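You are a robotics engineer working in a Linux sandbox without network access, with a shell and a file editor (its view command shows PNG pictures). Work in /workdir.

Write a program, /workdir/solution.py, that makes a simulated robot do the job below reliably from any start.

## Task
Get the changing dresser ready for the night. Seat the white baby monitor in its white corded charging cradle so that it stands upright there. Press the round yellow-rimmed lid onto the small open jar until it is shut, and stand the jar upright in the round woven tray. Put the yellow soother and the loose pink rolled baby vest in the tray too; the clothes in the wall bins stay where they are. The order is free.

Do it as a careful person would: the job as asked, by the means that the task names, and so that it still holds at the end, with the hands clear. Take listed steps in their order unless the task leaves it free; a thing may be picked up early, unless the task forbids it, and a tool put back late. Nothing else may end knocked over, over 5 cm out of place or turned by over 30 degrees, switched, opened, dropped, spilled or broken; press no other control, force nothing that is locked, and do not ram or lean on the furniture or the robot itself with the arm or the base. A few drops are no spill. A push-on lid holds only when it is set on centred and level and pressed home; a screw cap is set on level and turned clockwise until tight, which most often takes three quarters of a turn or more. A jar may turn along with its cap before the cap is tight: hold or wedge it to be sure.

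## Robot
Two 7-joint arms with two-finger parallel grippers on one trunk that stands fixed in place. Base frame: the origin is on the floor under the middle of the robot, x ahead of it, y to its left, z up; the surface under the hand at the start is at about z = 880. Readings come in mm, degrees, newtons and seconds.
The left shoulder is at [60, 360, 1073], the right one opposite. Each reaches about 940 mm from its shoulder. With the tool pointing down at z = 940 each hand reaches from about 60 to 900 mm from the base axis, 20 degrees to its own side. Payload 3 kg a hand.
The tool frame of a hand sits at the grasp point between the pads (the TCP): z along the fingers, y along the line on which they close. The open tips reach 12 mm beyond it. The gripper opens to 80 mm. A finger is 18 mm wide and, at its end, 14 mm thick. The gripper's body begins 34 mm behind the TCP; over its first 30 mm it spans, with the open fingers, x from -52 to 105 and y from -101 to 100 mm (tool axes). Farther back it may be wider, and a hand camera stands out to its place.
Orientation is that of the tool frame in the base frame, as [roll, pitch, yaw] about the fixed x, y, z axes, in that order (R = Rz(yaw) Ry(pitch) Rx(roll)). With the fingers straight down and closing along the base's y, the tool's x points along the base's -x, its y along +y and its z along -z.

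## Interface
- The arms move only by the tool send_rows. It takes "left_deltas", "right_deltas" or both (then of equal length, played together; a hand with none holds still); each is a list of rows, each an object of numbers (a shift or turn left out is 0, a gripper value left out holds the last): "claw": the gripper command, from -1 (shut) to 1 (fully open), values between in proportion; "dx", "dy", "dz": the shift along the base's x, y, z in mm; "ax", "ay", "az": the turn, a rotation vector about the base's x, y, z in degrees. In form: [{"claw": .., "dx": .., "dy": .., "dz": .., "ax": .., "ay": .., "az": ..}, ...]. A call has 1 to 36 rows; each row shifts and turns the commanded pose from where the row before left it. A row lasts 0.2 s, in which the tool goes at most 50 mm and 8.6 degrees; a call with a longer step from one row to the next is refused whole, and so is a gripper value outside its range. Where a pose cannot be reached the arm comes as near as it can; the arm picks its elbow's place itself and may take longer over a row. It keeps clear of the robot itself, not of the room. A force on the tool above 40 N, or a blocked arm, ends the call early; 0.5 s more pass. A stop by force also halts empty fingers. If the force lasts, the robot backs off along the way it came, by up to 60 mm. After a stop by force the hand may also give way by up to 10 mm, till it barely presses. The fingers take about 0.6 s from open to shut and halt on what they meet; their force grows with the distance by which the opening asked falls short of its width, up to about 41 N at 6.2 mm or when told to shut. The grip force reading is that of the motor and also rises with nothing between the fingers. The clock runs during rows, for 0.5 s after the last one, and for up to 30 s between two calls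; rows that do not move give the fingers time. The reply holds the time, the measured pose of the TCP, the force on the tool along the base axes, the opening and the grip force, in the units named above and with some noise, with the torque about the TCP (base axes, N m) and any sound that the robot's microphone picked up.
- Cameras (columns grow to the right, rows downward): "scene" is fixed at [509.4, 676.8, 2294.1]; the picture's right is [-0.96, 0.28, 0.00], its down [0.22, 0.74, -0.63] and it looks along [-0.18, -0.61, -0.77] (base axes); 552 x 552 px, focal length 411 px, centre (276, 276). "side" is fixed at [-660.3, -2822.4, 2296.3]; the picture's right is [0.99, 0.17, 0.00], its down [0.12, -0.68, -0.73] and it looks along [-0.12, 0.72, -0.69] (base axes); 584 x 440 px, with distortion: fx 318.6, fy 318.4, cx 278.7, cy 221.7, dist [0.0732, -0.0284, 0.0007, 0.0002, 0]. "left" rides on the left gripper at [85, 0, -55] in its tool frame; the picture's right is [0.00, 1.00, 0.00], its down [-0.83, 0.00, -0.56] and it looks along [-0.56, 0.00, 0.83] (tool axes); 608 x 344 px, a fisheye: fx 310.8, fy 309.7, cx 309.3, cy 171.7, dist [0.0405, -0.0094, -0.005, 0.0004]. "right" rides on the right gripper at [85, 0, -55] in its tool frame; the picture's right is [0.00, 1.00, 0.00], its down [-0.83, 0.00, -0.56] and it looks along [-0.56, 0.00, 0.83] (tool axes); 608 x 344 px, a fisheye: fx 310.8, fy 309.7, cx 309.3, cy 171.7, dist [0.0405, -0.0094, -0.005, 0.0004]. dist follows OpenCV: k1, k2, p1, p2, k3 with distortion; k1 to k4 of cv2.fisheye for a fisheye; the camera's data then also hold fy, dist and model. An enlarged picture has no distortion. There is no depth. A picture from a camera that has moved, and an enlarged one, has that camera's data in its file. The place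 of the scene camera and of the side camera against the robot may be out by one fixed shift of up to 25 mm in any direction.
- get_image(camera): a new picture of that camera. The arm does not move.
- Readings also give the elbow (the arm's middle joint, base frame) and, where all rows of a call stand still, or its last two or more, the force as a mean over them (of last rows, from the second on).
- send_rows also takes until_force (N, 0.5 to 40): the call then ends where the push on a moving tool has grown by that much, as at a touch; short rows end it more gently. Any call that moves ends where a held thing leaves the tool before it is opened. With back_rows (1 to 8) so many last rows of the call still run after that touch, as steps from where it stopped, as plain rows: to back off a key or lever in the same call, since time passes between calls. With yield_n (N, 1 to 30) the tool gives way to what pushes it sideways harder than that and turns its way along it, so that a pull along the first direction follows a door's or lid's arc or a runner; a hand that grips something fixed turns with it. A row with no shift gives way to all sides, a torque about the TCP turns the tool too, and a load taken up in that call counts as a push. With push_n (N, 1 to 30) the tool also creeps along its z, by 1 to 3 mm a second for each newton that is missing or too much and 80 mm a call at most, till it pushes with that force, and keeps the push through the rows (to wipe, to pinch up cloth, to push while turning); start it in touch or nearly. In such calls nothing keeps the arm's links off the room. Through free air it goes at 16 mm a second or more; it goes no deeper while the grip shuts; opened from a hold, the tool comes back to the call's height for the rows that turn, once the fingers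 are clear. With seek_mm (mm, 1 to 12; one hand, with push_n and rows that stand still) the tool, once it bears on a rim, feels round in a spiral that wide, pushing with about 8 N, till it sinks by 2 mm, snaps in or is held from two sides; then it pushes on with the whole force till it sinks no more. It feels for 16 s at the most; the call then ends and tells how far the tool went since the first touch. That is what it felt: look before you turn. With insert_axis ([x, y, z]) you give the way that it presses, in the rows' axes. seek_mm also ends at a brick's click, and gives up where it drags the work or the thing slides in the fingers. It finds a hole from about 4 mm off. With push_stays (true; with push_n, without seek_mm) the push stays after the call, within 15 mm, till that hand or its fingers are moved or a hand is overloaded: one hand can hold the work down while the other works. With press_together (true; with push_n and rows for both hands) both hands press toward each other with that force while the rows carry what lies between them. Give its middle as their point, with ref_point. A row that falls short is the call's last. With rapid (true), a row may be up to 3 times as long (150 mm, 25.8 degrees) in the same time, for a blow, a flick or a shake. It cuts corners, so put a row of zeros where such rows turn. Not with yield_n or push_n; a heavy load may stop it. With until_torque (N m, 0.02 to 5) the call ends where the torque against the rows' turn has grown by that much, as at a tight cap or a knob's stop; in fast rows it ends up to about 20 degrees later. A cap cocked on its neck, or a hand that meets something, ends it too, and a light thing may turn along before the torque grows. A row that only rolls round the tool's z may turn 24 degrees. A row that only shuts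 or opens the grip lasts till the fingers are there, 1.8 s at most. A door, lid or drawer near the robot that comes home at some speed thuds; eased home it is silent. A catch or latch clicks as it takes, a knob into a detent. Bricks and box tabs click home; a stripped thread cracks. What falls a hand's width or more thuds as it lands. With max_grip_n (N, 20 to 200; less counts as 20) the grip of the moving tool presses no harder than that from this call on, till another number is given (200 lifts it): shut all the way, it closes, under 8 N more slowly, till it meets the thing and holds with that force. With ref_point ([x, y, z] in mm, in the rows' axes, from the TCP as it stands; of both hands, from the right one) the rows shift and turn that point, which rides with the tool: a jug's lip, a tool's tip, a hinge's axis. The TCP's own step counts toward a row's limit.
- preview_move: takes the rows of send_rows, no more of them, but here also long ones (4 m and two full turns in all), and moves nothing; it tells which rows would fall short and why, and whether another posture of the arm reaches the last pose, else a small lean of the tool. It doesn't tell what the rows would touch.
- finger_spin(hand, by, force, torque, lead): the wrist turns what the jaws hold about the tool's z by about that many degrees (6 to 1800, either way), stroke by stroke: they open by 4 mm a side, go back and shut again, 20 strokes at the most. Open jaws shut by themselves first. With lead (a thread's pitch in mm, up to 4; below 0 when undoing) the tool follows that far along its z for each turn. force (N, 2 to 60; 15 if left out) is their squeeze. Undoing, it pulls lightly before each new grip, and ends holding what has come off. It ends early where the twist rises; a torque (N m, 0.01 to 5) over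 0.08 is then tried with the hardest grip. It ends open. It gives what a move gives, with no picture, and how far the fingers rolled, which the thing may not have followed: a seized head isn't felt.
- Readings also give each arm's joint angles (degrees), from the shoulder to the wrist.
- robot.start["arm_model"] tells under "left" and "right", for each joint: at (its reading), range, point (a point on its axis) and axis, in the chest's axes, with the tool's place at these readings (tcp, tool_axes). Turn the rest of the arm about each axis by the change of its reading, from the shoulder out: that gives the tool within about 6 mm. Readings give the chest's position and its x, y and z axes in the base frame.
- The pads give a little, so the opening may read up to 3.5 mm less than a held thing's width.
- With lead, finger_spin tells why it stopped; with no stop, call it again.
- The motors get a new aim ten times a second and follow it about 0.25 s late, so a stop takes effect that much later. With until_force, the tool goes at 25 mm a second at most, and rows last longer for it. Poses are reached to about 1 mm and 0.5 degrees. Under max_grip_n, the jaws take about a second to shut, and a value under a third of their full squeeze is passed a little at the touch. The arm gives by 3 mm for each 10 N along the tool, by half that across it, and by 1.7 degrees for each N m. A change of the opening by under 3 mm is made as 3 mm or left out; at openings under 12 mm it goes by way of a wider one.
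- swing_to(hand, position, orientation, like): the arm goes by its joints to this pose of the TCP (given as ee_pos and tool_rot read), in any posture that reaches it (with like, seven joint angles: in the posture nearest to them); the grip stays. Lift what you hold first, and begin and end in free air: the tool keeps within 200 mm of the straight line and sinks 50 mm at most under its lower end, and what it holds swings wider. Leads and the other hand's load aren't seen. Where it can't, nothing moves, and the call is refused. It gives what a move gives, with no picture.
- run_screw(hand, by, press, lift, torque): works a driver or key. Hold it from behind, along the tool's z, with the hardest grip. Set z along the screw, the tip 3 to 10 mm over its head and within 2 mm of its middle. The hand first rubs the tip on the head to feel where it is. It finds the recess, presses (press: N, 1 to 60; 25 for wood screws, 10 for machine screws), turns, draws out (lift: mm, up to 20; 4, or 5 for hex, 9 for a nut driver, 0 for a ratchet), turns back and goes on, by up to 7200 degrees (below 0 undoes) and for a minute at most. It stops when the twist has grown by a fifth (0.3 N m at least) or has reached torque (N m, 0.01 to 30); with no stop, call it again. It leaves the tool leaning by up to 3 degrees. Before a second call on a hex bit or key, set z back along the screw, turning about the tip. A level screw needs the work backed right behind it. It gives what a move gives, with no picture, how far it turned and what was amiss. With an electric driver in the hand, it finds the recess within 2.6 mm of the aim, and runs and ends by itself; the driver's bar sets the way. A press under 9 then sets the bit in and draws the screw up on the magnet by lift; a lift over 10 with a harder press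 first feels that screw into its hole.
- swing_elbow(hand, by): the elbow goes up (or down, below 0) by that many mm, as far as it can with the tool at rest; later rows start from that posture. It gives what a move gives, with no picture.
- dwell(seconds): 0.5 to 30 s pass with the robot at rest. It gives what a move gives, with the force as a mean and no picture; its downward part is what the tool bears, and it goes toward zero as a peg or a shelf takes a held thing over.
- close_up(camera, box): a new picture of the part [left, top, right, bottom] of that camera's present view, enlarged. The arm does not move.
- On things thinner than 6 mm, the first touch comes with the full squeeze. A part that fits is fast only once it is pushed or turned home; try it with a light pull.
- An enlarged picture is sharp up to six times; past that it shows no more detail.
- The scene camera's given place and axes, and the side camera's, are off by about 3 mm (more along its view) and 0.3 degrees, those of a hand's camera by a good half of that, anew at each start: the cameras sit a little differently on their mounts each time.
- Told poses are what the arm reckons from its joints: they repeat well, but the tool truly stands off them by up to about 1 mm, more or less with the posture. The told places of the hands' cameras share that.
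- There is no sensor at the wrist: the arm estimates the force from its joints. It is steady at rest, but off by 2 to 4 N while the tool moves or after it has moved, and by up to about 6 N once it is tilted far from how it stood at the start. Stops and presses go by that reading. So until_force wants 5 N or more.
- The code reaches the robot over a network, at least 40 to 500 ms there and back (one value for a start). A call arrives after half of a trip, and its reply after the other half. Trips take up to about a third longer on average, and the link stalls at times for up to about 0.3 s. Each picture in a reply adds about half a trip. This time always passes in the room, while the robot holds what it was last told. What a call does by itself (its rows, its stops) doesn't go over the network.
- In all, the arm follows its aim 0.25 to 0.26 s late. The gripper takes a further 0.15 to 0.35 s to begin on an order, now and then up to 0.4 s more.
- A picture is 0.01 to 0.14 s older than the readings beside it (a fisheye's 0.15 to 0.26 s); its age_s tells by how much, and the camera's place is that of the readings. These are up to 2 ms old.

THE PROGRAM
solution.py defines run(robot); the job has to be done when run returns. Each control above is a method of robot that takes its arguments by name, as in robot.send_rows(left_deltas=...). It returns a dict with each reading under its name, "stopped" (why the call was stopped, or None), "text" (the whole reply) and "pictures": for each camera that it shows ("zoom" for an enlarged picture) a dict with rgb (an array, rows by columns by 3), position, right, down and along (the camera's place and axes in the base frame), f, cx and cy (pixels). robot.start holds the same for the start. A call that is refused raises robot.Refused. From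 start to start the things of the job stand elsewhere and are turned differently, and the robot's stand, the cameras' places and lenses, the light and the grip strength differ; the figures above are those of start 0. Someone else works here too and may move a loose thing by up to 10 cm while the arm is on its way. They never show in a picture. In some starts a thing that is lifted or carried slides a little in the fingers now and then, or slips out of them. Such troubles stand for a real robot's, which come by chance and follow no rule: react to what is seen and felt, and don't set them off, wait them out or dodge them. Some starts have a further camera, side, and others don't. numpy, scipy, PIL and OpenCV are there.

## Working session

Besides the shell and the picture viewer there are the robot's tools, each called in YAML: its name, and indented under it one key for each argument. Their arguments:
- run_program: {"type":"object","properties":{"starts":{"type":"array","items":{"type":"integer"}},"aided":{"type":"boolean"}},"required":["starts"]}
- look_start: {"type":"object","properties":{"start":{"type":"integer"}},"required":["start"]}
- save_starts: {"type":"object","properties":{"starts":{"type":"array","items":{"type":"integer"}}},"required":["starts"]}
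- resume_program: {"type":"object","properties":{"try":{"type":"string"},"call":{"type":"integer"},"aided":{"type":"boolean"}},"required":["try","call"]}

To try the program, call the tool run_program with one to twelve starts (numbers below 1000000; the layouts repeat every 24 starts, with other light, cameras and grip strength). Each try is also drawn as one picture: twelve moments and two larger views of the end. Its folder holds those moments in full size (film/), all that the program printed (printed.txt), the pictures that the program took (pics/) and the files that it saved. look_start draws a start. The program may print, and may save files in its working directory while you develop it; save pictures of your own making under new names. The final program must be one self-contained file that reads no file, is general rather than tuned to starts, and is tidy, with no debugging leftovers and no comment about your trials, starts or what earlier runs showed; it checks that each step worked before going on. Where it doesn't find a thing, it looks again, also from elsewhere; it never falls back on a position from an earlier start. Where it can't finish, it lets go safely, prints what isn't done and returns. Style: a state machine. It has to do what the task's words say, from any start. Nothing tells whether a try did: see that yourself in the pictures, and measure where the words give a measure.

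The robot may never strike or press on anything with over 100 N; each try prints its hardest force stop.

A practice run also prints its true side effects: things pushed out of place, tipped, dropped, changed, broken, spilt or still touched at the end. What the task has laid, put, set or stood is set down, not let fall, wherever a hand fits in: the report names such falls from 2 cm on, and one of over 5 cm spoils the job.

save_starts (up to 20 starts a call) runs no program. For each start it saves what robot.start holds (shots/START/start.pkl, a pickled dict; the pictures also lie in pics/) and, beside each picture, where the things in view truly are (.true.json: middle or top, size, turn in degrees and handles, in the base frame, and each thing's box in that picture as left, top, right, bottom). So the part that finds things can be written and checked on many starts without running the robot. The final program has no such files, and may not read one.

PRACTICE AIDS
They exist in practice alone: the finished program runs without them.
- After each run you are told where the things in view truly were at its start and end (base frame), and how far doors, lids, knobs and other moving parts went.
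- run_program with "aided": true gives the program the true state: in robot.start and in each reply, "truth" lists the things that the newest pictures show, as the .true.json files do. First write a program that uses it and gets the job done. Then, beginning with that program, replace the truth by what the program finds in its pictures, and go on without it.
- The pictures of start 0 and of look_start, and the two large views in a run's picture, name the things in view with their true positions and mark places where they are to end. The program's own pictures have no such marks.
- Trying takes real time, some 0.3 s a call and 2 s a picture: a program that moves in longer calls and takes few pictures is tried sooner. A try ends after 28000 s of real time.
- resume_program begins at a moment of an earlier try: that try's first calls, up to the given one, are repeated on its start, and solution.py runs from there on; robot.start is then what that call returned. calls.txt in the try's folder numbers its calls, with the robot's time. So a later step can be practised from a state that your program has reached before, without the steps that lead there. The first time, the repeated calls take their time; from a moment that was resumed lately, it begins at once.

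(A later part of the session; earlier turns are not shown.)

run_program:
  starts: [5,7,8,9,10,11,12,13,14,15,16,17]
  aided: true

```text
start 5: the program ran to its end; ended at 213 s after 142 calls; force stops 0; side effects: none; picture: runs/008_start5/film.png
truly, at the start (base frame, mm): baby monitor middle [352.0, -145.0, 951.0], turned -112.0 degrees; monitor cradle seat top [757.0, 163.0, 908.0], turned -95.0 degrees; clay mask jar middle [650.0, 239.0, 905.0], turned -36.0 degrees; seagrass tray middle [663.0, -400.0, 904.0], turned 79.0 degrees; soother middle [494.0, 204.0, 895.0], turned -77.0 degrees; rolled baby vest middle [461.0, -117.0, 902.0], turned -98.0 degrees; week rack thursday bin middle [758.0, -329.0, 1194.0], turned to -0.0 degrees (shut 0.0, open 48.0); rolled baby leggings middle [774.0, -358.0, 1178.0], turned -95.0 degrees; rolled baby vest middle [779.0, -303.0, 1178.0], turned -95.0 degrees; week rack friday bin middle [746.0, -460.0, 1194.0], turned to -0.0 degrees (shut 0.0, open 48.0); rolled baby leggings middle [785.0, -227.0, 1178.0], turned -95.0 degrees; week rack monday bin middle [794.0, 65.0, 1194.0], turned to -0.0 degrees (shut 0.0, open 48.0); week rack wednesday bin middle [770.0, -197.0, 1194.0], turned to -0.0 degrees (shut 0.0, open 48.0); rolled baby leggings middle [809.0, 36.0, 1178.0], turned -95.0 degrees; rolled baby vest middle [790.0, -172.0, 1178.0], turned -95.0 degrees; week rack saturday bin middle [734.0, -592.0, 1194.0], turned to -0.0 degrees (shut 0.0, open 48.0)
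truly, at the end (base frame, mm): baby monitor middle [759.0, 160.0, 979.0], turned -95.0 degrees; monitor cradle seat top [757.0, 163.0, 908.0], turned -95.0 degrees; clay mask jar middle [646.0, -471.0, 911.0], turned 16.0 degrees; seagrass tray middle [663.0, -400.0, 904.0], turned 79.0 degrees; soother middle [616.0, -338.0, 901.0], turned 10.0 degrees; rolled baby vest middle [623.0, -397.0, 908.0], turned 90.0 degrees; rolled used nappy middle [365.0, -625.0, 905.0], turned 25.0 degrees; rolled used nappy middle [454.0, -633.0, 905.0], turned -5.0 degrees
truly, parts that move: week rack thursday bin turns from 0 (shut) to 48 (open) degrees: -0 at the start, -0 to -0 on the way, -0 at the end; week rack friday bin turns from 0 (shut) to 48 (open) degrees: -0 at the start, -0 to -0 on the way, -0 at the end; week rack monday bin turns from 0 (shut) to 48 (open) degrees: -0 at the start, -0 to -0 on the way, -0 at the end; week rack wednesday bin turns from 0 (shut) to 48 (open) degrees: -0 at the start, -0 to -0 on the way, -0 at the end; week rack saturday bin turns from 0 (shut) to 48 (open) degrees: -0 at the start, -0 to -0 on the way, -0 at the end; week rack tuesday bin turns from 0 (shut) to 48 (open) degrees: -0 at the start, -0 to -0 on the way, -0 at the end; changing dresser nappy drawer slides from 0 (shut) to 340 (open) mm: 0 at the start, 0 to 0 on the way, 0 at the end; changing dresser cream drawer slides from 0 (shut) to 340 (open) mm: 0 at the start, 0 to 0 on the way, 0 at the end
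tries {} pics 45 cpu 18

start 7: the program ran to its end; ended at 252 s after 147 calls; force stops 0; side effects: none; picture: runs/008_start7/film.png
truly, at the start (base frame, mm): baby monitor middle [511.0, -67.0, 951.0], turned 49.0 degrees; monitor cradle seat top [667.0, 124.0, 908.0], turned -92.0 degrees; clay mask jar middle [302.0, 233.0, 905.0], turned -83.0 degrees; seagrass tray middle [601.0, -373.0, 904.0], turned 114.0 degrees; soother middle [311.0, -107.0, 895.0], turned -73.0 degrees; rolled baby vest middle [264.0, -284.0, 902.0], turned -95.0 degrees; week rack monday bin middle [708.0, 29.0, 1194.0], turned to -0.0 degrees (shut 0.0, open 48.0); rolled baby leggings middle [725.0, 1.0, 1178.0], turned -92.0 degrees; week rack wednesday bin middle [699.0, -235.0, 1194.0], turned to -0.0 degrees (shut 0.0, open 48.0); rolled baby leggings middle [717.0, -263.0, 1178.0], turned -92.0 degrees; rolled baby vest middle [718.0, -208.0, 1178.0], turned -92.0 degrees; week rack thursday bin middle [695.0, -367.0, 1194.0], turned to -0.0 degrees (shut 0.0, open 48.0); rolled baby vest middle [714.0, -340.0, 1178.0], turned -92.0 degrees; rolled baby vest middle [723.0, -76.0, 1178.0], turned -92.0 degrees; week rack tuesday bin middle [704.0, -103.0, 1194.0], turned to -0.0 degrees (shut 0.0, open 48.0); rolled baby leggings middle [721.0, -131.0, 1178.0], turned -92.0 degrees
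truly, at the end (base frame, mm): baby monitor middle [669.0, 126.0, 979.0], turned -92.0 degrees; monitor cradle seat top [667.0, 124.0, 908.0], turned -92.0 degrees; clay mask jar middle [582.0, -300.0, 911.0], turned -66.0 degrees; seagrass tray middle [601.0, -373.0, 904.0], turned 114.0 degrees; soother middle [527.0, -372.0, 901.0], turned -71.0 degrees; rolled baby vest middle [628.0, -401.0, 908.0], turned 49.0 degrees; rolled used nappy middle [319.0, -684.0, 905.0], turned 28.0 degrees; rolled used nappy middle [409.0, -687.0, 905.0], turned -2.0 degrees; week rack friday bin middle [690.0, -499.0, 1194.0], turned to -0.0 degrees (shut 0.0, open 48.0)
truly, parts that move: week rack monday bin turns from 0 (shut) to 48 (open) degrees: -0 at the start, -0 to -0 on the way, -0 at the end; week rack wednesday bin turns from 0 (shut) to 48 (open) degrees: -0 at the start, -0 to -0 on the way, -0 at the end; week rack thursday bin turns from 0 (shut) to 48 (open) degrees: -0 at the start, -0 to -0 on the way, -0 at the end; week rack tuesday bin turns from 0 (shut) to 48 (open) degrees: -0 at the start, -0 to -0 on the way, -0 at the end; changing dresser nappy drawer slides from 0 (shut) to 340 (open) mm: 0 at the start, 0 to 0 on the way, 0 at the end; week rack friday bin turns from 0 (shut) to 48 (open) degrees: -0 at the start, -0 to -0 on the way, -0 at the end; week rack saturday bin turns from 0 (shut) to 48 (open) degrees: -0 at the start, -0 to -0 on the way, -0 at the end
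tries {} pics 45 cpu 16

start 8: the program ran to its end; ended at 246 s after 157 calls; force stops 1, the hardest at 44 N; side effects: none; picture: runs/008_start8/film.png
truly, at the start (base frame, mm): baby monitor middle [564.0, 180.0, 951.0], turned -36.0 degrees; monitor cradle seat top [657.0, 276.0, 908.0], turned -85.0 degrees; shaver charger middle [-1454.0, -2460.0, 875.0], turned 95.0 degrees; clay mask jar middle [310.0, 336.0, 905.0], turned 65.0 degrees; seagrass tray middle [681.0, -281.0, 904.0], turned 40.0 degrees; soother middle [363.0, -165.0, 895.0], turned 153.0 degrees; rolled baby vest middle [377.0, -290.0, 902.0], turned 148.0 degrees; week rack monday bin middle [710.0, 186.0, 1194.0], turned to -0.0 degrees (shut 0.0, open 48.0); week rack tuesday bin middle [721.0, 55.0, 1194.0], turned to -0.0 degrees (shut 0.0, open 48.0); week rack thursday bin middle [744.0, -208.0, 1194.0], turned to -0.0 degrees (shut 0.0, open 48.0); week rack wednesday bin middle [733.0, -77.0, 1194.0], turned to -0.0 degrees (shut 0.0, open 48.0); lid middle [320.0, 186.0, 885.0], turned 5.0 degrees; monitor cradle middle [657.0, 276.0, 910.0], turned -85.0 degrees; week rack friday bin middle [756.0, -340.0, 1194.0], turned to -0.0 degrees (shut 0.0, open 48.0); monitor cradle plug middle [766.0, 376.0, 1000.0], turned -85.0 degrees; teddy bear middle [689.0, 269.0, 1503.0], turned -85.0 degrees
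truly, at the end (base frame, mm): baby monitor middle [660.0, 275.0, 979.0], turned -85.0 degrees; monitor cradle seat top [657.0, 276.0, 908.0], turned -85.0 degrees; shaver charger middle [-1454.0, -2460.0, 875.0], turned 95.0 degrees; clay mask jar middle [318.0, 337.0, 905.0], turned 61.0 degrees; seagrass tray middle [681.0, -281.0, 904.0], turned 40.0 degrees; soother middle [632.0, -222.0, 901.0], turned -132.0 degrees; rolled baby vest middle [615.0, -311.0, 908.0], turned 122.0 degrees; lid middle [318.0, 337.0, 928.0], turned 4.0 degrees; rolled used nappy middle [410.0, -569.0, 905.0], turned 35.0 degrees; rolled used nappy middle [500.0, -561.0, 905.0], turned 5.0 degrees
truly, parts that move: week rack monday bin turns from 0 (shut) to 48 (open) degrees: -0 at the start, -0 to -0 on the way, -0 at the end; week rack tuesday bin turns from 0 (shut) to 48 (open) degrees: -0 at the start, -0 to -0 on the way, -0 at the end; week rack thursday bin turns from 0 (shut) to 48 (open) degrees: -0 at the start, -0 to -0 on the way, -0 at the end; week rack wednesday bin turns from 0 (shut) to 48 (open) degrees: -0 at the start, -0 to -0 on the way, -0 at the end; week rack friday bin turns from 0 (shut) to 48 (open) degrees: -0 at the start, -0 to -0 on the way, -0 at the end; changing dresser nappy drawer slides from 0 (shut) to 340 (open) mm: 0 at the start, 0 to 0 on the way, 0 at the end; changing dresser cream drawer slides from 0 (shut) to 340 (open) mm: 0 at the start, 0 to 0 on the way, 0 at the end; week rack saturday bin turns from 0 (shut) to 48 (open) degrees: -0 at the start, -0 to -0 on the way, -0 at the end
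APPROACH: there is no clear way
APPROACH: there is no clear way
APPROACH: there is no clear way
APPROACH: there is no clear way
APPROACH: there is no clear way
APPROACH: there is no clear way
APPROACH: there is no clear way
Not done: the shut jar isn't standing in the tray
tries {'presses': 2, 'shut jar': 7, 'setbacks': 7, 'surveys': 3} pics 45 cpu 39

start 9: the program ran to its end; ended at 194 s after 141 calls; force stops 0; side effects: none; picture: runs/008_start9/film.png
truly, at the start (base frame, mm): baby monitor middle [610.0, 113.0, 951.0], turned -49.0 degrees; monitor cradle seat top [703.0, 295.0, 908.0], turned -84.0 degrees; shaver charger middle [-1364.0, -2474.0, 875.0], turned 96.0 degrees; clay mask jar middle [359.0, 101.0, 905.0], turned -26.0 degrees; seagrass tray middle [722.0, -202.0, 904.0], turned -58.0 degrees; soother middle [534.0, 73.0, 895.0], turned -39.0 degrees; rolled baby vest middle [413.0, -114.0, 902.0], turned -105.0 degrees; week rack thursday bin middle [798.0, -188.0, 1194.0], turned to -0.0 degrees (shut 0.0, open 48.0); week rack monday bin middle [757.0, 206.0, 1194.0], turned to -0.0 degrees (shut 0.0, open 48.0); rolled baby vest middle [814.0, -159.0, 1178.0], turned -84.0 degrees; rolled baby leggings middle [819.0, -213.0, 1178.0], turned -84.0 degrees; rolled baby leggings middle [806.0, -82.0, 1178.0], turned -84.0 degrees; week rack wednesday bin middle [785.0, -57.0, 1194.0], turned to -0.0 degrees (shut 0.0, open 48.0); rolled baby leggings middle [778.0, 181.0, 1178.0], turned -84.0 degrees; week rack friday bin middle [812.0, -319.0, 1194.0], turned to -0.0 degrees (shut 0.0, open 48.0); rolled baby vest middle [800.0, -27.0, 1178.0], turned -84.0 degrees
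truly, at the end (base frame, mm): baby monitor middle [706.0, 292.0, 979.0], turned -84.0 degrees; monitor cradle seat top [703.0, 295.0, 908.0], turned -84.0 degrees; shaver charger middle [-1364.0, -2474.0, 875.0], turned 96.0 degrees; clay mask jar middle [721.0, -165.0, 911.0], turned -134.0 degrees; seagrass tray middle [722.0, -202.0, 904.0], turned -58.0 degrees; soother middle [673.0, -259.0, 901.0], turned 41.0 degrees; rolled baby vest middle [641.0, -199.0, 908.0], turned -92.0 degrees; rolled used nappy middle [470.0, -554.0, 905.0], turned 36.0 degrees
truly, parts that move: week rack thursday bin turns from 0 (shut) to 48 (open) degrees: -0 at the start, -0 to -0 on the way, -0 at the end; week rack monday bin turns from 0 (shut) to 48 (open) degrees: -0 at the start, -0 to -0 on the way, -0 at the end; week rack wednesday bin turns from 0 (shut) to 48 (open) degrees: -0 at the start, -0 to -0 on the way, -0 at the end; week rack friday bin turns from 0 (shut) to 48 (open) degrees: -0 at the start, -0 to -0 on the way, -0 at the end; week rack tuesday bin turns from 0 (shut) to 48 (open) degrees: -0 at the start, -0 to -0 on the way, -0 at the end; changing dresser nappy drawer slides from 0 (shut) to 340 (open) mm: 0 at the start, 0 to 0 on the way, 0 at the end; week rack saturday bin turns from 0 (shut) to 48 (open) degrees: -0 at the start, -0 to -0 on the way, -0 at the end
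tries {} pics 44 cpu 20

start 10: the program ran to its end; ended at 251 s after 157 calls; force stops 0; side effects: none; picture: runs/008_start10/film.png
truly, at the start (base frame, mm): baby monitor middle [394.0, -161.0, 951.0], turned 178.0 degrees; monitor cradle seat top [648.0, 229.0, 908.0], turned -84.0 degrees; shaver charger middle [-1404.0, -2551.0, 875.0], turned 96.0 degrees; clay mask jar middle [479.0, 247.0, 905.0], turned 38.0 degrees; seagrass tray middle [639.0, -356.0, 904.0], turned -180.0 degrees; soother middle [500.0, 11.0, 895.0], turned 31.0 degrees; rolled baby vest middle [314.0, -218.0, 902.0], turned -89.0 degrees; week rack monday bin middle [703.0, 140.0, 1194.0], turned to -0.0 degrees (shut 0.0, open 48.0); rolled baby leggings middle [724.0, 115.0, 1178.0], turned -84.0 degrees; rolled baby vest middle [733.0, 38.0, 1178.0], turned -84.0 degrees; week rack tuesday bin middle [717.0, 9.0, 1194.0], turned to -0.0 degrees (shut 0.0, open 48.0); lid middle [314.0, 132.0, 885.0], turned 6.0 degrees; week rack thursday bin middle [746.0, -254.0, 1194.0], turned to -0.0 degrees (shut 0.0, open 48.0); week rack wednesday bin middle [732.0, -122.0, 1194.0], turned to -0.0 degrees (shut 0.0, open 48.0); monitor cradle middle [648.0, 229.0, 910.0], turned -84.0 degrees; week rack friday bin middle [761.0, -385.0, 1194.0], turned to -0.0 degrees (shut 0.0, open 48.0)
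truly, at the end (base frame, mm): baby monitor middle [650.0, 230.0, 979.0], turned -84.0 degrees; monitor cradle seat top [648.0, 229.0, 908.0], turned -84.0 degrees; shaver charger middle [-1404.0, -2551.0, 875.0], turned 96.0 degrees; clay mask jar middle [620.0, -287.0, 911.0], turned 106.0 degrees; seagrass tray middle [639.0, -356.0, 904.0], turned -180.0 degrees; soother middle [620.0, -429.0, 901.0], turned 32.0 degrees; rolled baby vest middle [635.0, -355.0, 908.0], turned -86.0 degrees; rolled used nappy middle [419.0, -621.0, 905.0], turned 36.0 degrees; rolled used nappy middle [509.0, -611.0, 905.0], turned 6.0 degrees; t-shirt on a hanger middle [462.0, 757.0, 1578.0], turned 6.0 degrees
truly, parts that move: week rack monday bin turns from 0 (shut) to 48 (open) degrees: -0 at the start, -0 to -0 on the way, -0 at the end; week rack tuesday bin turns from 0 (shut) to 48 (open) degrees: -0 at the start, -0 to -0 on the way, -0 at the end; week rack thursday bin turns from 0 (shut) to 48 (open) degrees: -0 at the start, -0 to -0 on the way, -0 at the end; week rack wednesday bin turns from 0 (shut) to 48 (open) degrees: -0 at the start, -0 to -0 on the way, -0 at the end; week rack friday bin turns from 0 (shut) to 48 (open) degrees: -0 at the start, -0 to -0 on the way, -0 at the end; changing dresser nappy drawer slides from 0 (shut) to 340 (open) mm: 0 at the start, 0 to 0 on the way, 0 at the end; week rack saturday bin turns from 0 (shut) to 48 (open) degrees: -0 at the start, -0 to -0 on the way, -0 at the end; changing dresser cream drawer slides from 0 (shut) to 340 (open) mm: 0 at the start, 0 to 0 on the way, 0 at the end
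APPROACH: the monitor isn't where it was
tries {'monitor': 2} pics 47 cpu 21

start 11: the program ran to its end; ended at 219 s after 161 calls; force stops 0; side effects: none; picture: runs/008_start11/film.png
truly, at the start (base frame, mm): baby monitor middle [517.0, 26.0, 951.0], turned 61.0 degrees; monitor cradle seat top [702.0, 170.0, 908.0], turned -88.0 degrees; shaver charger middle [-1532.0, -2466.0, 875.0], turned 92.0 degrees; clay mask jar middle [644.0, 39.0, 905.0], turned -14.0 degrees; seagrass tray middle [665.0, -284.0, 904.0], turned -125.0 degrees; soother middle [339.0, -144.0, 895.0], turned 176.0 degrees; rolled baby vest middle [333.0, -72.0, 902.0], turned -95.0 degrees; week rack thursday bin middle [768.0, -317.0, 1194.0], turned to -0.0 degrees (shut 0.0, open 48.0); rolled baby leggings middle [787.0, -344.0, 1178.0], turned -88.0 degrees; week rack friday bin middle [773.0, -449.0, 1194.0], turned to -0.0 degrees (shut 0.0, open 48.0); rolled baby vest middle [790.0, -421.0, 1178.0], turned -88.0 degrees; rolled baby vest middle [785.0, -289.0, 1178.0], turned -88.0 degrees; rolled baby leggings middle [792.0, -476.0, 1178.0], turned -88.0 degrees; rolled baby leggings middle [781.0, -212.0, 1178.0], turned -88.0 degrees; week rack wednesday bin middle [762.0, -186.0, 1194.0], turned to -0.0 degrees (shut 0.0, open 48.0); week rack monday bin middle [751.0, 78.0, 1194.0], turned to -0.0 degrees (shut 0.0, open 48.0)
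truly, at the end (base frame, mm): baby monitor middle [703.0, 167.0, 979.0], turned -88.0 degrees; monitor cradle seat top [702.0, 170.0, 908.0], turned -88.0 degrees; shaver charger middle [-1532.0, -2466.0, 875.0], turned 92.0 degrees; clay mask jar middle [620.0, -223.0, 911.0], turned -29.0 degrees; seagrass tray middle [665.0, -284.0, 904.0], turned -125.0 degrees; soother middle [634.0, -314.0, 901.0], turned 155.0 degrees; rolled baby vest middle [689.0, -263.0, 908.0], turned -29.0 degrees; rolled used nappy middle [417.0, -662.0, 905.0], turned 32.0 degrees
truly, parts that move: week rack thursday bin turns from 0 (shut) to 48 (open) degrees: -0 at the start, -0 to -0 on the way, -0 at the end; week rack friday bin turns from 0 (shut) to 48 (open) degrees: -0 at the start, -0 to -0 on the way, -0 at the end; week rack wednesday bin turns from 0 (shut) to 48 (open) degrees: -0 at the start, -0 to -0 on the way, -0 at the end; week rack monday bin turns from 0 (shut) to 48 (open) degrees: -0 at the start, -0 to -0 on the way, -0 at the end; week rack tuesday bin turns from 0 (shut) to 48 (open) degrees: -0 at the start, -0 to -0 on the way, -0 at the end; changing dresser nappy drawer slides from 0 (shut) to 340 (open) mm: 0 at the start, 0 to 0 on the way, 0 at the end
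tries {'monitor': 2} pics 51 cpu 19

start 12: the program ran to its end; ended at 288 s after 193 calls; force stops 0; side effects: none; picture: runs/008_start12/film.png
truly, at the start (base frame, mm): baby monitor middle [566.0, 27.0, 951.0], turned -75.0 degrees; monitor cradle seat top [717.0, 171.0, 908.0], turned -89.0 degrees; shaver charger middle [-1593.0, -2399.0, 875.0], turned 91.0 degrees; clay mask jar middle [568.0, 173.0, 905.0], turned -109.0 degrees; seagrass tray middle [674.0, -316.0, 904.0], turned -160.0 degrees; soother middle [393.0, -69.0, 895.0], turned 100.0 degrees; rolled baby vest middle [348.0, -227.0, 902.0], turned 64.0 degrees; week rack monday bin middle [763.0, 77.0, 1194.0], turned to -0.0 degrees (shut 0.0, open 48.0); rolled baby leggings middle [781.0, 50.0, 1178.0], turned -89.0 degrees; lid middle [374.0, 106.0, 885.0], turned 1.0 degrees; week rack thursday bin middle [768.0, -318.0, 1194.0], turned to -0.0 degrees (shut 0.0, open 48.0); week rack tuesday bin middle [764.0, -55.0, 1194.0], turned to -0.0 degrees (shut 0.0, open 48.0); rolled baby vest middle [782.0, -27.0, 1178.0], turned -89.0 degrees; week rack wednesday bin middle [766.0, -187.0, 1194.0], turned to -0.0 degrees (shut 0.0, open 48.0); rolled baby vest middle [786.0, -291.0, 1178.0], turned -89.0 degrees; rolled baby leggings middle [786.0, -346.0, 1178.0], turned -89.0 degrees
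truly, at the end (base frame, mm): baby monitor middle [721.0, 167.0, 979.0], turned -87.0 degrees; monitor cradle seat top [717.0, 171.0, 908.0], turned -89.0 degrees; shaver charger middle [-1593.0, -2399.0, 875.0], turned 91.0 degrees; clay mask jar middle [659.0, -246.0, 911.0], turned -66.0 degrees; seagrass tray middle [674.0, -316.0, 904.0], turned -160.0 degrees; soother middle [658.0, -391.0, 901.0], turned 118.0 degrees; rolled baby vest middle [636.0, -318.0, 908.0], turned 99.0 degrees; rolled used nappy middle [407.0, -653.0, 905.0], turned 31.0 degrees; rolled used nappy middle [497.0, -652.0, 905.0], turned 1.0 degrees
truly, parts that move: week rack monday bin turns from 0 (shut) to 48 (open) degrees: -0 at the start, -0 to -0 on the way, -0 at the end; week rack thursday bin turns from 0 (shut) to 48 (open) degrees: -0 at the start, -0 to -0 on the way, -0 at the end; week rack tuesday bin turns from 0 (shut) to 48 (open) degrees: -0 at the start, -0 to -0 on the way, -0 at the end; week rack wednesday bin turns from 0 (shut) to 48 (open) degrees: -0 at the start, -0 to -0 on the way, -0 at the end; changing dresser nappy drawer slides from 0 (shut) to 340 (open) mm: 0 at the start, 0 to 0 on the way, 0 at the end; week rack friday bin turns from 0 (shut) to 48 (open) degrees: -0 at the start, -0 to -0 on the way, -0 at the end; week rack saturday bin turns from 0 (shut) to 48 (open) degrees: -0 at the start, -0 to -0 on the way, -0 at the end
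CARRY: the soother slipped from the fingers
CARRY: there is no clear way
tries {'soother': 2, 'setbacks': 2, 'shut jar': 2} pics 59 cpu 29

start 13: the program ran to its end; ended at 199 s after 141 calls; force stops 0; side effects: none; picture: runs/008_start13/film.png
truly, at the start (base frame, mm): baby monitor middle [487.0, 46.0, 951.0], turned -46.0 degrees; monitor cradle seat top [672.0, 171.0, 908.0], turned -91.0 degrees; shaver charger middle [-1734.0, -2310.0, 875.0], turned 89.0 degrees; clay mask jar middle [322.0, 220.0, 905.0], turned 13.0 degrees; seagrass tray middle [605.0, -252.0, 904.0], turned 75.0 degrees; soother middle [363.0, -26.0, 895.0], turned 119.0 degrees; rolled baby vest middle [283.0, -288.0, 902.0], turned -166.0 degrees; week rack wednesday bin middle [708.0, -188.0, 1194.0], turned to -0.0 degrees (shut 0.0, open 48.0); week rack monday bin middle [714.0, 76.0, 1194.0], turned to -0.0 degrees (shut 0.0, open 48.0); rolled baby leggings middle [725.0, -216.0, 1178.0], turned -91.0 degrees; rolled baby vest middle [726.0, -161.0, 1178.0], turned -91.0 degrees; week rack thursday bin middle [704.0, -320.0, 1194.0], turned to -0.0 degrees (shut 0.0, open 48.0); rolled baby leggings middle [732.0, 48.0, 1178.0], turned -91.0 degrees; week rack tuesday bin middle [711.0, -56.0, 1194.0], turned to -0.0 degrees (shut 0.0, open 48.0); rolled baby vest middle [723.0, -293.0, 1178.0], turned -91.0 degrees; rolled baby leggings middle [728.0, -84.0, 1178.0], turned -91.0 degrees
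truly, at the end (base frame, mm): baby monitor middle [673.0, 172.0, 979.0], turned -92.0 degrees; monitor cradle seat top [672.0, 171.0, 908.0], turned -91.0 degrees; shaver charger middle [-1734.0, -2310.0, 875.0], turned 89.0 degrees; clay mask jar middle [583.0, -183.0, 911.0], turned 61.0 degrees; seagrass tray middle [605.0, -252.0, 904.0], turned 75.0 degrees; soother middle [536.0, -284.0, 901.0], turned 120.0 degrees; rolled baby vest middle [599.0, -248.0, 908.0], turned -102.0 degrees; rolled used nappy middle [331.0, -641.0, 905.0], turned 29.0 degrees; rolled used nappy middle [421.0, -643.0, 905.0], turned -1.0 degrees
truly, parts that move: week rack wednesday bin turns from 0 (shut) to 48 (open) degrees: -0 at the start, -0 to -0 on the way, -0 at the end; week rack monday bin turns from 0 (shut) to 48 (open) degrees: -0 at the start, -0 to -0 on the way, -0 at the end; week rack thursday bin turns from 0 (shut) to 48 (open) degrees: -0 at the start, -0 to -0 on the way, -0 at the end; week rack tuesday bin turns from 0 (shut) to 48 (open) degrees: -0 at the start, -0 to -0 on the way, -0 at the end; changing dresser nappy drawer slides from 0 (shut) to 340 (open) mm: 0 at the start, 0 to 0 on the way, 0 at the end; week rack friday bin turns from 0 (shut) to 48 (open) degrees: -0 at the start, -0 to -0 on the way, -0 at the end
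tries {} pics 44 cpu 18

start 14: the program ran to its end; ended at 182 s after 143 calls; force stops 0; side effects: none; picture: runs/008_start14/film.png
truly, at the start (base frame, mm): baby monitor middle [502.0, 213.0, 951.0], turned 29.0 degrees; monitor cradle seat top [656.0, 247.0, 908.0], turned -83.0 degrees; shaver charger middle [-1384.0, -2542.0, 875.0], turned 97.0 degrees; clay mask jar middle [452.0, 307.0, 905.0], turned 16.0 degrees; seagrass tray middle [588.0, -323.0, 904.0], turned 102.0 degrees; soother middle [526.0, 53.0, 895.0], turned -148.0 degrees; rolled baby vest middle [321.0, -199.0, 902.0], turned -58.0 degrees; week rack monday bin middle [712.0, 158.0, 1194.0], turned to -0.0 degrees (shut 0.0, open 48.0); week rack wednesday bin middle [742.0, -104.0, 1194.0], turned to -0.0 degrees (shut 0.0, open 48.0); week rack thursday bin middle [756.0, -235.0, 1194.0], turned to -0.0 degrees (shut 0.0, open 48.0); rolled baby leggings middle [763.0, -129.0, 1178.0], turned -83.0 degrees; monitor cradle middle [656.0, 247.0, 910.0], turned -83.0 degrees; monitor cradle plug middle [764.0, 350.0, 1000.0], turned -83.0 degrees; week rack tuesday bin middle [727.0, 27.0, 1194.0], turned to -0.0 degrees (shut 0.0, open 48.0); rolled baby vest middle [742.0, 57.0, 1178.0], turned -83.0 degrees; week rack friday bin middle [771.0, -366.0, 1194.0], turned to -0.0 degrees (shut 0.0, open 48.0)
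truly, at the end (base frame, mm): baby monitor middle [657.0, 246.0, 979.0], turned -84.0 degrees; monitor cradle seat top [656.0, 247.0, 908.0], turned -83.0 degrees; shaver charger middle [-1384.0, -2542.0, 875.0], turned 97.0 degrees; clay mask jar middle [541.0, -263.0, 911.0], turned -34.0 degrees; seagrass tray middle [588.0, -323.0, 904.0], turned 102.0 degrees; soother middle [615.0, -293.0, 901.0], turned -112.0 degrees; rolled baby vest middle [557.0, -351.0, 908.0], turned -58.0 degrees; rolled used nappy middle [431.0, -604.0, 905.0], turned 37.0 degrees; rolled used nappy middle [521.0, -594.0, 905.0], turned 7.0 degrees
truly, parts that move: week rack monday bin turns from 0 (shut) to 48 (open) degrees: -0 at the start, -0 to -0 on the way, -0 at the end; week rack wednesday bin turns from 0 (shut) to 48 (open) degrees: -0 at the start, -0 to -0 on the way, -0 at the end; week rack thursday bin turns from 0 (shut) to 48 (open) degrees: -0 at the start, -0 to -0 on the way, -0 at the end; week rack tuesday bin turns from 0 (shut) to 48 (open) degrees: -0 at the start, -0 to -0 on the way, -0 at the end; week rack friday bin turns from 0 (shut) to 48 (open) degrees: -0 at the start, -0 to -0 on the way, -0 at the end; changing dresser nappy drawer slides from 0 (shut) to 340 (open) mm: 0 at the start, 0 to 0 on the way, 0 at the end; week rack saturday bin turns from 0 (shut) to 48 (open) degrees: -0 at the start, -0 to -0 on the way, -0 at the end; changing dresser cream drawer slides from 0 (shut) to 340 (open) mm: 0 at the start, 0 to 0 on the way, 0 at the end
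tries {} pics 45 cpu 13

start 15: the program ran to its end; ended at 203 s after 142 calls; force stops 0; side effects: none; picture: runs/008_start15/film.png
truly, at the start (base frame, mm): baby monitor middle [346.0, 290.0, 951.0], turned 64.0 degrees; monitor cradle seat top [641.0, 208.0, 908.0], turned -87.0 degrees; shaver charger middle [-1566.0, -2451.0, 875.0], turned 93.0 degrees; clay mask jar middle [510.0, 74.0, 905.0], turned 148.0 degrees; seagrass tray middle [569.0, -336.0, 904.0], turned -83.0 degrees; soother middle [394.0, -1.0, 895.0], turned 71.0 degrees; rolled baby vest middle [328.0, -318.0, 902.0], turned 7.0 degrees; week rack thursday bin middle [711.0, -279.0, 1194.0], turned to -0.0 degrees (shut 0.0, open 48.0); rolled baby leggings middle [731.0, -305.0, 1178.0], turned -87.0 degrees; rolled baby vest middle [728.0, -250.0, 1178.0], turned -87.0 degrees; week rack friday bin middle [718.0, -411.0, 1194.0], turned to -0.0 degrees (shut 0.0, open 48.0); rolled baby vest middle [735.0, -382.0, 1178.0], turned -87.0 degrees; week rack wednesday bin middle [705.0, -147.0, 1194.0], turned to -0.0 degrees (shut 0.0, open 48.0); rolled baby leggings middle [724.0, -173.0, 1178.0], turned -87.0 degrees; week rack monday bin middle [691.0, 117.0, 1194.0], turned to -0.0 degrees (shut 0.0, open 48.0); rolled baby leggings middle [738.0, -437.0, 1178.0], turned -87.0 degrees
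truly, at the end (base frame, mm): baby monitor middle [645.0, 205.0, 979.0], turned -87.0 degrees; monitor cradle seat top [641.0, 208.0, 908.0], turned -87.0 degrees; shaver charger middle [-1566.0, -2451.0, 875.0], turned 93.0 degrees; clay mask jar middle [647.0, -334.0, 911.0], turned 97.0 degrees; seagrass tray middle [569.0, -336.0, 904.0], turned -83.0 degrees; soother middle [542.0, -361.0, 901.0], turned 69.0 degrees; rolled baby vest middle [553.0, -264.0, 908.0], turned 27.0 degrees; rolled used nappy middle [364.0, -627.0, 905.0], turned 33.0 degrees; rolled used nappy middle [454.0, -623.0, 905.0], turned 3.0 degrees
truly, parts that move: week rack thursday bin turns from 0 (shut) to 48 (open) degrees: -0 at the start, -0 to -0 on the way, -0 at the end; week rack friday bin turns from 0 (shut) to 48 (open) degrees: -0 at the start, -0 to -0 on the way, -0 at the end; week rack wednesday bin turns from 0 (shut) to 48 (open) degrees: -0 at the start, -0 to -0 on the way, -0 at the end; week rack monday bin turns from 0 (shut) to 48 (open) degrees: -0 at the start, -0 to -0 on the way, -0 at the end; week rack tuesday bin turns from 0 (shut) to 48 (open) degrees: -0 at the start, -0 to -0 on the way, -0 at the end; changing dresser nappy drawer slides from 0 (shut) to 340 (open) mm: 0 at the start, 0 to 0 on the way, 0 at the end; changing dresser cream drawer slides from 0 (shut) to 340 (open) mm: 0 at the start, 0 to 0 on the way, 0 at the end; week rack saturday bin turns from 0 (shut) to 48 (open) degrees: -0 at the start, -0 to -0 on the way, -0 at the end
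tries {} pics 45 cpu 15

start 16: the program ran to its end; ended at 328 s after 222 calls; force stops 0; side effects: none; picture: runs/008_start16/film.png
truly, at the start (base frame, mm): baby monitor middle [485.0, 50.0, 951.0], turned -146.0 degrees; monitor cradle seat top [738.0, 240.0, 908.0], turned -84.0 degrees; shaver charger middle [-1346.0, -2517.0, 875.0], turned 96.0 degrees; clay mask jar middle [703.0, 75.0, 905.0], turned -55.0 degrees; seagrass tray middle [755.0, -165.0, 904.0], turned 97.0 degrees; soother middle [594.0, 75.0, 895.0], turned -163.0 degrees; rolled baby vest middle [465.0, -302.0, 902.0], turned 74.0 degrees; week rack monday bin middle [792.0, 150.0, 1194.0], turned to -0.0 degrees (shut 0.0, open 48.0); week rack thursday bin middle [831.0, -244.0, 1194.0], turned to -0.0 degrees (shut 0.0, open 48.0); week rack friday bin middle [843.0, -375.0, 1194.0], turned to -0.0 degrees (shut 0.0, open 48.0); rolled baby leggings middle [851.0, -269.0, 1178.0], turned -84.0 degrees; rolled baby leggings middle [813.0, 125.0, 1178.0], turned -84.0 degrees; rolled baby vest middle [859.0, -346.0, 1178.0], turned -84.0 degrees; rolled baby vest middle [846.0, -215.0, 1178.0], turned -84.0 degrees; rolled baby leggings middle [864.0, -401.0, 1178.0], turned -84.0 degrees; rolled baby vest middle [820.0, 48.0, 1178.0], turned -84.0 degrees
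truly, at the end (base frame, mm): baby monitor middle [741.0, 236.0, 979.0], turned -85.0 degrees; monitor cradle seat top [738.0, 240.0, 908.0], turned -84.0 degrees; shaver charger middle [-1346.0, -2517.0, 875.0], turned 96.0 degrees; clay mask jar middle [736.0, -237.0, 911.0], turned 24.0 degrees; seagrass tray middle [755.0, -165.0, 904.0], turned 97.0 degrees; soother middle [707.0, -105.0, 901.0], turned 116.0 degrees; rolled baby vest middle [678.0, -168.0, 908.0], turned 88.0 degrees; rolled used nappy middle [500.0, -608.0, 905.0], turned 36.0 degrees
truly, parts that move: week rack monday bin turns from 0 (shut) to 48 (open) degrees: -0 at the start, -0 to -0 on the way, -0 at the end; week rack thursday bin turns from 0 (shut) to 48 (open) degrees: -0 at the start, -0 to -0 on the way, -0 at the end; week rack friday bin turns from 0 (shut) to 48 (open) degrees: -0 at the start, -0 to -0 on the way, -0 at the end; week rack tuesday bin turns from 0 (shut) to 48 (open) degrees: -0 at the start, -0 to -0 on the way, -0 at the end; changing dresser nappy drawer slides from 0 (shut) to 340 (open) mm: 0 at the start, 0 to 0 on the way, 0 at the end; changing dresser cream drawer slides from 0 (shut) to 340 (open) mm: 0 at the start, 0 to 0 on the way, 0 at the end; week rack wednesday bin turns from 0 (shut) to 48 (open) degrees: -0 at the start, -0 to -0 on the way, -0 at the end; week rack saturday bin turns from 0 (shut) to 48 (open) degrees: -0 at the start, -0 to -0 on the way, -0 at the end
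APPROACH: the soother has moved
APPROACH: the monitor isn't where it was
APPROACH: the monitor isn't where it was
CARRY: the monitor can't be brought to its place
tries {'soother': 2, 'setbacks': 4, 'monitor': 4} pics 67 cpu 33

start 17: the program ran to its end; ended at 382 s after 241 calls; force stops 0; side effects: none; picture: runs/008_start17/film.png
truly, at the start (base frame, mm): baby monitor middle [689.0, 19.0, 951.0], turned 138.0 degrees; monitor cradle seat top [880.0, 197.0, 908.0], turned -95.0 degrees; shaver charger middle [-1691.0, -2112.0, 875.0], turned 85.0 degrees; clay mask jar middle [862.0, 315.0, 905.0], turned -32.0 degrees; seagrass tray middle [801.0, -343.0, 904.0], turned 151.0 degrees; soother middle [504.0, -40.0, 895.0], turned 98.0 degrees; rolled baby vest middle [526.0, -226.0, 902.0], turned 85.0 degrees; week rack thursday bin middle [879.0, -295.0, 1194.0], turned to -0.0 degrees (shut 0.0, open 48.0); week rack wednesday bin middle [891.0, -164.0, 1194.0], turned to -0.0 degrees (shut 0.0, open 48.0); lid middle [533.0, 170.0, 885.0], turned -5.0 degrees; rolled baby vest middle [899.0, -269.0, 1178.0], turned -95.0 degrees; rolled baby leggings middle [907.0, -193.0, 1178.0], turned -95.0 degrees; rolled baby leggings middle [894.0, -324.0, 1178.0], turned -95.0 degrees; rolled baby vest middle [912.0, -138.0, 1178.0], turned -95.0 degrees; week rack friday bin middle [866.0, -426.0, 1194.0], turned to -0.0 degrees (shut 0.0, open 48.0); week rack monday bin middle [916.0, 99.0, 1194.0], turned to -0.0 degrees (shut 0.0, open 48.0)
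truly, at the end (base frame, mm): baby monitor middle [882.0, 201.0, 979.0], turned -96.0 degrees; monitor cradle seat top [880.0, 197.0, 908.0], turned -95.0 degrees; shaver charger middle [-1691.0, -2112.0, 875.0], turned 85.0 degrees; clay mask jar middle [784.0, -270.0, 911.0], turned 65.0 degrees; seagrass tray middle [801.0, -343.0, 904.0], turned 151.0 degrees; soother middle [725.0, -342.0, 901.0], turned 103.0 degrees; rolled baby vest middle [800.0, -342.0, 908.0], turned 84.0 degrees; rolled used nappy middle [485.0, -589.0, 905.0], turned 25.0 degrees
truly, parts that move: week rack thursday bin turns from 0 (shut) to 48 (open) degrees: -0 at the start, -0 to -0 on the way, -0 at the end; week rack wednesday bin turns from 0 (shut) to 48 (open) degrees: -0 at the start, -0 to -0 on the way, -0 at the end; week rack friday bin turns from 0 (shut) to 48 (open) degrees: -0 at the start, -0 to -0 on the way, -0 at the end; week rack monday bin turns from 0 (shut) to 48 (open) degrees: -0 at the start, -0 to -0 on the way, -0 at the end; week rack tuesday bin turns from 0 (shut) to 48 (open) degrees: -0 at the start, -0 to -0 on the way, -0 at the end; changing dresser nappy drawer slides from 0 (shut) to 340 (open) mm: 0 at the start, 0 to 0 on the way, 0 at the end; week rack saturday bin turns from 0 (shut) to 48 (open) degrees: -0 at the start, -0 to -0 on the way, -0 at the end; week rack sunday bin turns from 0 (shut) to 48 (open) degrees: -0 at the start, -0 to -0 on the way, -0 at the end
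APPROACH: the vest isn't where it was
CARRY: the soother slipped from the fingers
SET_DOWN: the monitor met something above its place
SET_DOWN: the monitor met something above its place
SET_DOWN: the monitor met something above its place
SET_DOWN: the monitor met something above its place
tries {'vest': 2, 'setbacks': 6, 'soother': 2, 'monitor': 2} pics 72 cpu 26
```

```bash
cd /workdir; grep -n "^PRESS" -B3 -A9 runs/008_start8/trace.txt | cut -c1-250 | head -30; grep -n "MOVE shut" -A8 runs/008_start8/trace.txt | head -24 | cut -c1-230
```

```text
52-  #45 look r | *lid s0.96v1.0 e[0.2 -0.1 -1.1]T1 in[-0.8 -0.3 14.1]
53-  #47 t62 send_rows r n6 uf- [310.2 333.3 997.1 60.3 -0.3] w70.0 g33.8 F[2 -1 0] J[51 42 28 72 -19 71 19] 
54-  #48 look r | cradle s0.95v0.5 e[2.3 -0.6] | jar s0.95v0.7 e[0.4 -1.1] | *lid s0.95v1.0 e[0.8 -0.6 -1.1]T1 in[-0.5 -0.5 14.0]
55:PRESS
56-  #49 t65 send_rows r n7 uf8 [309.5 335.0 951.2 60.3 -0.6] w69.4 g32.2 F[1 0 1] J[52 45 27 74 -20 66 20] 
57-  #50 t67 send_rows r n16 uf8 [310.0 335.5 946.8 60.3 -0.6] w69.4 g32.1 F[0 -1 2] J[52 45 27 74 -20 66 20] stopped in row 8 (right hand): TOUCH
58-  #51 t85 send_rows r n5 uf- [311.4 339.5 942.6 60.4 -0.3] w69.4 g31.7 F[-0 1 8] J[52 46 26 73 -20 66 19]  the right tool went since the first touch: [1.6, 4.5, 0.0]
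59-  #52 t87 send_rows r n7 uf- [312.6 338.1 962.3 60.4 -0.9] w69.4 g31.8 F[1 -1 0] J[52 45 26 71 -20 69 19] 
60-CARRY
61-  #54 t88 send_rows r n4 uf- [309.9 335.5 997.3 60.4 -0.3] w69.4 g31.8 F[1 1 2] J[52 42 27 71 -19 71 19] 
62-  #55 look r | cradle s0.95v0.4 e[2.3 -0.6] | jar s0.93v0.6 e[0.6 -0.9] | *lid s0.95v1.0 e[0.0 -0.6 -0.8] in[-0.1 -0.2 18.9]
63:PRESS
64-  #56 t91 send_rows r n7 uf8 [312.8 338.0 956.0 60.4 -1.0] w69.4 g32.2 F[1 -0 1] J[53 46 26 72 -20 68 19] 
65-  #57 t95 send_rows r n16 uf8 [312.9 338.9 943.0 60.4 -0.5] w69.4 g32.5 F[2 1 2] J[53 46 26 73 -20 66 19] stopped in row 14 (right hand): TOUCH
66-  #58 t112 send_rows r n5 uf- [317.8 336.8 942.7 60.4 -0.7] w69.4 g31.8 F[-1 1 8] J[52 46 25 73 -19 66 18]  the right tool went since the first touch: [5.2, -2.1, -0.1]
67-  #59 t116 send_rows r n17 uf35.0 [318.0 337.1 941.6 60.4 -0.2] w69.4 g32.0 F[-1 -1 4] J[52 46 25 73 -20 65 19] stopped in row 16 (right hand): the force on the tool passed its limit at 44 N (the readings are from after the stop) heard: snap
68-RELEASE
69-  #60 t117 send_rows r n2 uf- [318.0 337.1 941.5 60.4 -0.2] w79.9 g0.1 F[-0 0 1] J[52 46 25 73 -20 65 19] 
70-  #61 t119 send_rows r n7 uf- [317.8 337.3 1010.8 60.4 -0.2] w79.9 g0.1 F[0 -0 2] J[53 43 26 68 -18 73 18] 
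71-  #62 look r | cradle s0.95v0.5 e[2.3 -0.6] | shut j s0.93v1.0 e[0.4 -0.4]
72-SURVEY
133:  MOVE shut jar right cost 7.7 w62 [318 337 906 0 35] -> [719 -283 912 -20 35]  cpu3.7
134-APPROACH
135-  #115 preview: right hand would fall short: row 4, 5, 6 (row 4: the arm would meet the other arm; short by 40.0 mm and 3.0 degrees; no clear posture reaches the last pose from here; it does with the tool turned by [9.0, 11.0,
136-!! APPROACH: there is no clear way
137-RECOVER
138-  #116 t197 send_rows r n2 uf- [335.0 -189.6 1217.1 5.8 -7.9] w79.9 g0.1 F[2 3 0] J[24 -38 4 131 5 94 21] 
139-SURVEY
140-  #118 t198 send_rows r n3 uf- [335.1 -189.5 1215.9 5.8 -7.8] w79.9 g0.1 F[2 3 1] J[24 -38 4 131 5 94 21] 
141-  #119 look r | cradle s0.91v0.4 | tray s0.81v0.7 e[-2.2 -1.8] | soothe s0.85v1.0 e[0.4 -0.7] | vest s0.88v1.0 e[-2.7 -1.7] | shut j s0.37v0.5 e[0.4 -0.4]
--
143:  MOVE shut jar right cost 7.7 w62 [318 337 906 0 35] -> [719 -283 912 -20 35]  cpu3.8
144-APPROACH
145-  #120 preview: right hand would fall short: row 4, 5, 6 (row 4: the arm would meet the other arm; short by 40.0 mm and 3.0 degrees; no clear posture reaches the last pose from here; it does with the tool turned by [9.0, 11.0,
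146-!! APPROACH: there is no clear way
147-RECOVER
148-  #121 t203 send_rows r n2 uf- [335.1 -189.5 1215.9 5.8 -7.8] w79.9 g0.0 F[2 3 1] J[24 -38 4 131 5 94 21] 
149-SURVEY
150-  #123 t205 send_rows r n3 uf- [334.4 -189.3 1215.9 5.7 -8.0] w79.9 g0.1 F[2 2 1] J[24 -38 4 131 6 94 21] 
151-  #124 look r | cradle s0.91v0.4 | tray s0.80v0.7 e[-2.2 -1.8] | soothe s0.87v1.0 e[0.4 -0.7] | vest s0.88v1.0 e[-2.7 -1.7] | shut j s0.65v0.6 e[0.4 -0.4]
--
153:  MOVE shut jar right cost 7.7 w62 [318 337 906 0 35] -> [719 -283 912 -20 35]  cpu3.9
154-APPROACH
155-  #125 preview: right hand would fall short: row 4, 5, 6 (row 4: the arm would meet the other arm; short by 41.0 mm and 3.0 degrees; no clear posture reaches the last pose from here; it does with the tool turned by [9.0, 11.0,
156-!! APPROACH: there is no clear way
```

```bash
cd /workdir; grep -n "^!! [A-Z]" -B4 -A7 runs/008_start12/trace.txt | cut -c1-260
```

```text
80-  #69 t99 send_rows r n5 uf- [392.4 -68.7 926.3 70.0 -0.0] w15.4 g21.1 F[1 -1 -1] J[11 -5 30 148 4 36 -32] 
81-  #70 look r | *soothe s0.94v0.7 e[-1.1 1.2 0.3] in[0.2 0.4 21.5]
82-CARRY
83-  #72 t102 send_rows r n13 uf- [449.2 -141.9 946.2 70.1 0.1] w0.0 g14.5 F[-0 -1 1] J[6 -6 23 146 4 40 -44] stopped in row 4 (right hand): the held thing left the tool
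84:!! CARRY: the soother slipped from the fingers
85-RECOVER
86-  #73 t104 send_rows r n2 uf- [449.4 -142.2 946.4 70.1 0.1] w50.2 g0.1 F[-0 -0 1] J[6 -6 23 146 4 40 -44] 
87-  #74 t106 send_rows r n6 uf- [449.4 -141.8 981.5 70.1 0.1] w50.2 g0.0 F[0 -2 -1] J[7 -11 22 144 6 46 -45] 
88-SURVEY
89-  #76 t109 send_rows r n12 uf- [354.7 -264.5 1215.6 0.9 -8.1] w80.0 g0.0 F[-0 0 1] J[-7 -42 16 132 11 97 4] 
90-  #77 look r | cradle s0.89v0.4 | tray s0.86v0.9 e[1.3 -1.8] | monito s0.93v0.9 e[-0.9 -1.3] | soothe s0.87v1.0 @[414 -95 882]y10 e[-0.4 -2.7] | vest s0.92v1.0 e[-2.6 0.4] | shut j s0.78v1.0 e[-0.7 0.6]
91-CHOOSE
--
132-  #113 t168 send_rows r n2 uf- [564.3 170.2 909.4 75.3 -15.1] w62.6 g21.3 F[-0 -0 2] J[34 58 28 54 -29 87 -17] 
133-  #114 t170 send_rows r n5 uf- [564.1 170.1 933.9 75.3 -15.3] w62.6 g20.8 F[0 0 -1] J[34 57 28 53 -28 89 -18] 
134-  #115 look r | cradle s0.92v0.6 e[4.4 -0.5] | *shut j s0.92v0.6 e[-1.0 1.7 -0.2]T1 in[-8.2 0.3 30.2]
135-CARRY
136:!! CARRY: there is no clear way
137-RECOVER
138-CARRY
139-  #117 t176 send_rows r n14 uf- [401.0 108.5 933.3 44.8 -14.1] w62.6 g21.0 F[0 0 -1] J[23 26 33 107 -12 66 17] 
140-  #118 look r | monito s0.83v0.3 e[-0.9 -1.3] | *shut j s0.90v0.6 e[-0.2 1.6 -1.2]T1 in[-8.9 0.2 30.5]
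141-  #120 t179 send_rows r n6 uf- [422.8 21.1 933.0 24.8 -13.9] w62.6 g20.7 F[-1 -1 -1] J[16 15 30 121 -3 59 23] 
142-  #121 look r | *shut j s0.89v0.6 e[0.4 1.7 -0.6]T1 in[-8.4 0.2 30.8]
143-SET_DOWN
```

```bash
cd /workdir; grep -n "^!! [A-Z]" -B3 -A5 runs/008_start10/trace.txt | cut -c1-260 | grep -v "send_rows\|preview"; echo; grep -n "MOVE\|^!!\|look.*monit" runs/008_start16/trace.txt | sed -E 's/\| (cradle|tray|vest|lid|jar|shut j|soothe) [^|]*//g' | cut -c1-200 | tail -42
```

```text
131-  #114 look l | monito s0.26v0.6 e[0.3 -0.1]
132:!! APPROACH: the monitor isn't where it was
133-RECOVER
135-SURVEY
137-  #118 look l | cradle s0.84v1.0 | tray s0.66v0.8 e[-1.1 -2.9] | monito s0.87v1.0 e[0.5 -3.1] | soothe s0.77v0.8 e[0.7 -0.1] | vest s0.85v0.6 e[-0.6 -1.5] | shut j s0.61v0.9 e[0.6 -0.4]

2:  #0 look r | monito s0.61v0.4 LOST 
6:  #5 look l | monito s0.89v1.0 @[486 48 936]y-56 e[0.9 -2.1] 
8:  MOVE vest right cost 1.8 w48 [463 -303 904 -19 -0] -> [676 -168 910 1 0]  cpu0.9
36:  #32 look r | monito s0.93v1.0 e[-2.5 -2.8] 
38:  MOVE soother right cost 3.9 w16 [594 74 901 47 -0] -> [705 -105 907 87 0]  cpu2.7
41:  #35 look r | monito s0.91v0.3 e[-2.2 2.7] 
42:!! APPROACH: the soother has moved
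48:  #40 look r | monito s0.93v1.0 e[-2.7 -2.6] 
50:  MOVE soother right cost 5.1 w16 [579 15 901 153 -0] -> [705 -105 907 73 0]  cpu2.5
53:  #43 look r | monito s0.91v0.4 e[-2.7 -2.6] 
75:  #64 look r | monito s0.80v0.3 e[-2.7 -2.6] 
78:  #67 look r | monito s0.93v1.0 e[-2.4 -2.1] 
80:  MOVE monitor left cost 5.9 w34 [489 52 976 -145 30] -> [740 246 1000 -84 30]  cpu0.3
84:  #72 look l | monito s0.39v0.9 LOST 
85:!! APPROACH: the monitor isn't where it was
90:  #76 look l | monito s0.89v1.0 e[0.8 -2.1] 
92:  MOVE monitor left cost 7.8 w34 [492 52 976 -146 30] -> [740 246 1000 -84 30]  cpu0.4
95:  #79 look l | monito s0.36v0.9 LOST 
96:!! APPROACH: the monitor isn't where it was
101:  #83 look l | monito s0.90v1.0 e[0.8 -2.1] 
103:  MOVE monitor right cost 8.6 w66 [486 48 977 -56 45] -> [741 238 1001 6 45]  cpu0.4
107:  #88 look r | monito s0.88v0.8 e[0.4 -1.0] 
109:  #90 look r | monito s0.96v0.6 e[0.6 -0.6]
111:  #92 look r | monito s0.96v0.5 e[0.8 -1.1]
116:  #96 look r | *monito s0.96v0.5 e[0.3 -0.5 0.1] in[68.1 -0.2 68.9] 
118:!! CARRY: the monitor can't be brought to its place
122:  #99 look r | *monito s0.96v0.4 e[0.7 -0.5 -0.8]T1 in[68.6 0.0 69.5]
128:  #103 look r | monito s0.88v0.7 e[-0.5 -0.8] 
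131:  #106 look r | monito s0.94v1.0 e[-0.5 -0.8] 
134:  MOVE monitor left cost 5.5 w34 [513 22 976 -102 30] -> [740 246 1000 -84 30]  cpu0.4
138:  #112 look l | monito s0.73v1.0 e[-0.3 -1.5] 
140:  #114 look l | monito s0.83v0.9 e[-0.1 -1.4] 
142:  #116 look l | monito s0.71v0.6 e[0.1 -1.0]
147:  #120 look l | *monito s0.92v0.6 e[0.4 -0.7 -0.0] in[40.2 0.2 88.0] 
150:  #123 look l | *monito s0.96v0.5 e[0.3 0.1 1.0]T1 in[40.5 0.2 86.5] 
152:  #126 look l | *monito s0.93v0.4 e[0.3 1.0 0.6]T1 in[40.6 0.2 86.5] 
158:  #130 look l | monito s0.83v0.6 e[0.9 -4.9] 
163:  MOVE jar left cost 2.2 w62 [703 76 910 -15 15] -> [411 6 906 5 15]  cpu0.8
191:  MOVE lid left cost 1.1 w71 [403 145 893 -30 -0] -> [410 5 936 -30 0]  cpu0.1
221:  MOVE shut jar right cost 4.0 w62 [412 4 910 -1 15] -> [752 -204 916 19 15]  cpu2.1
255:  #220 look r | monito s0.70v0.3 e[0.9 -4.9] 
260:!! tries {'soother': 2, 'setbacks': 4, 'monitor': 4} pics 67 cpu 33
```

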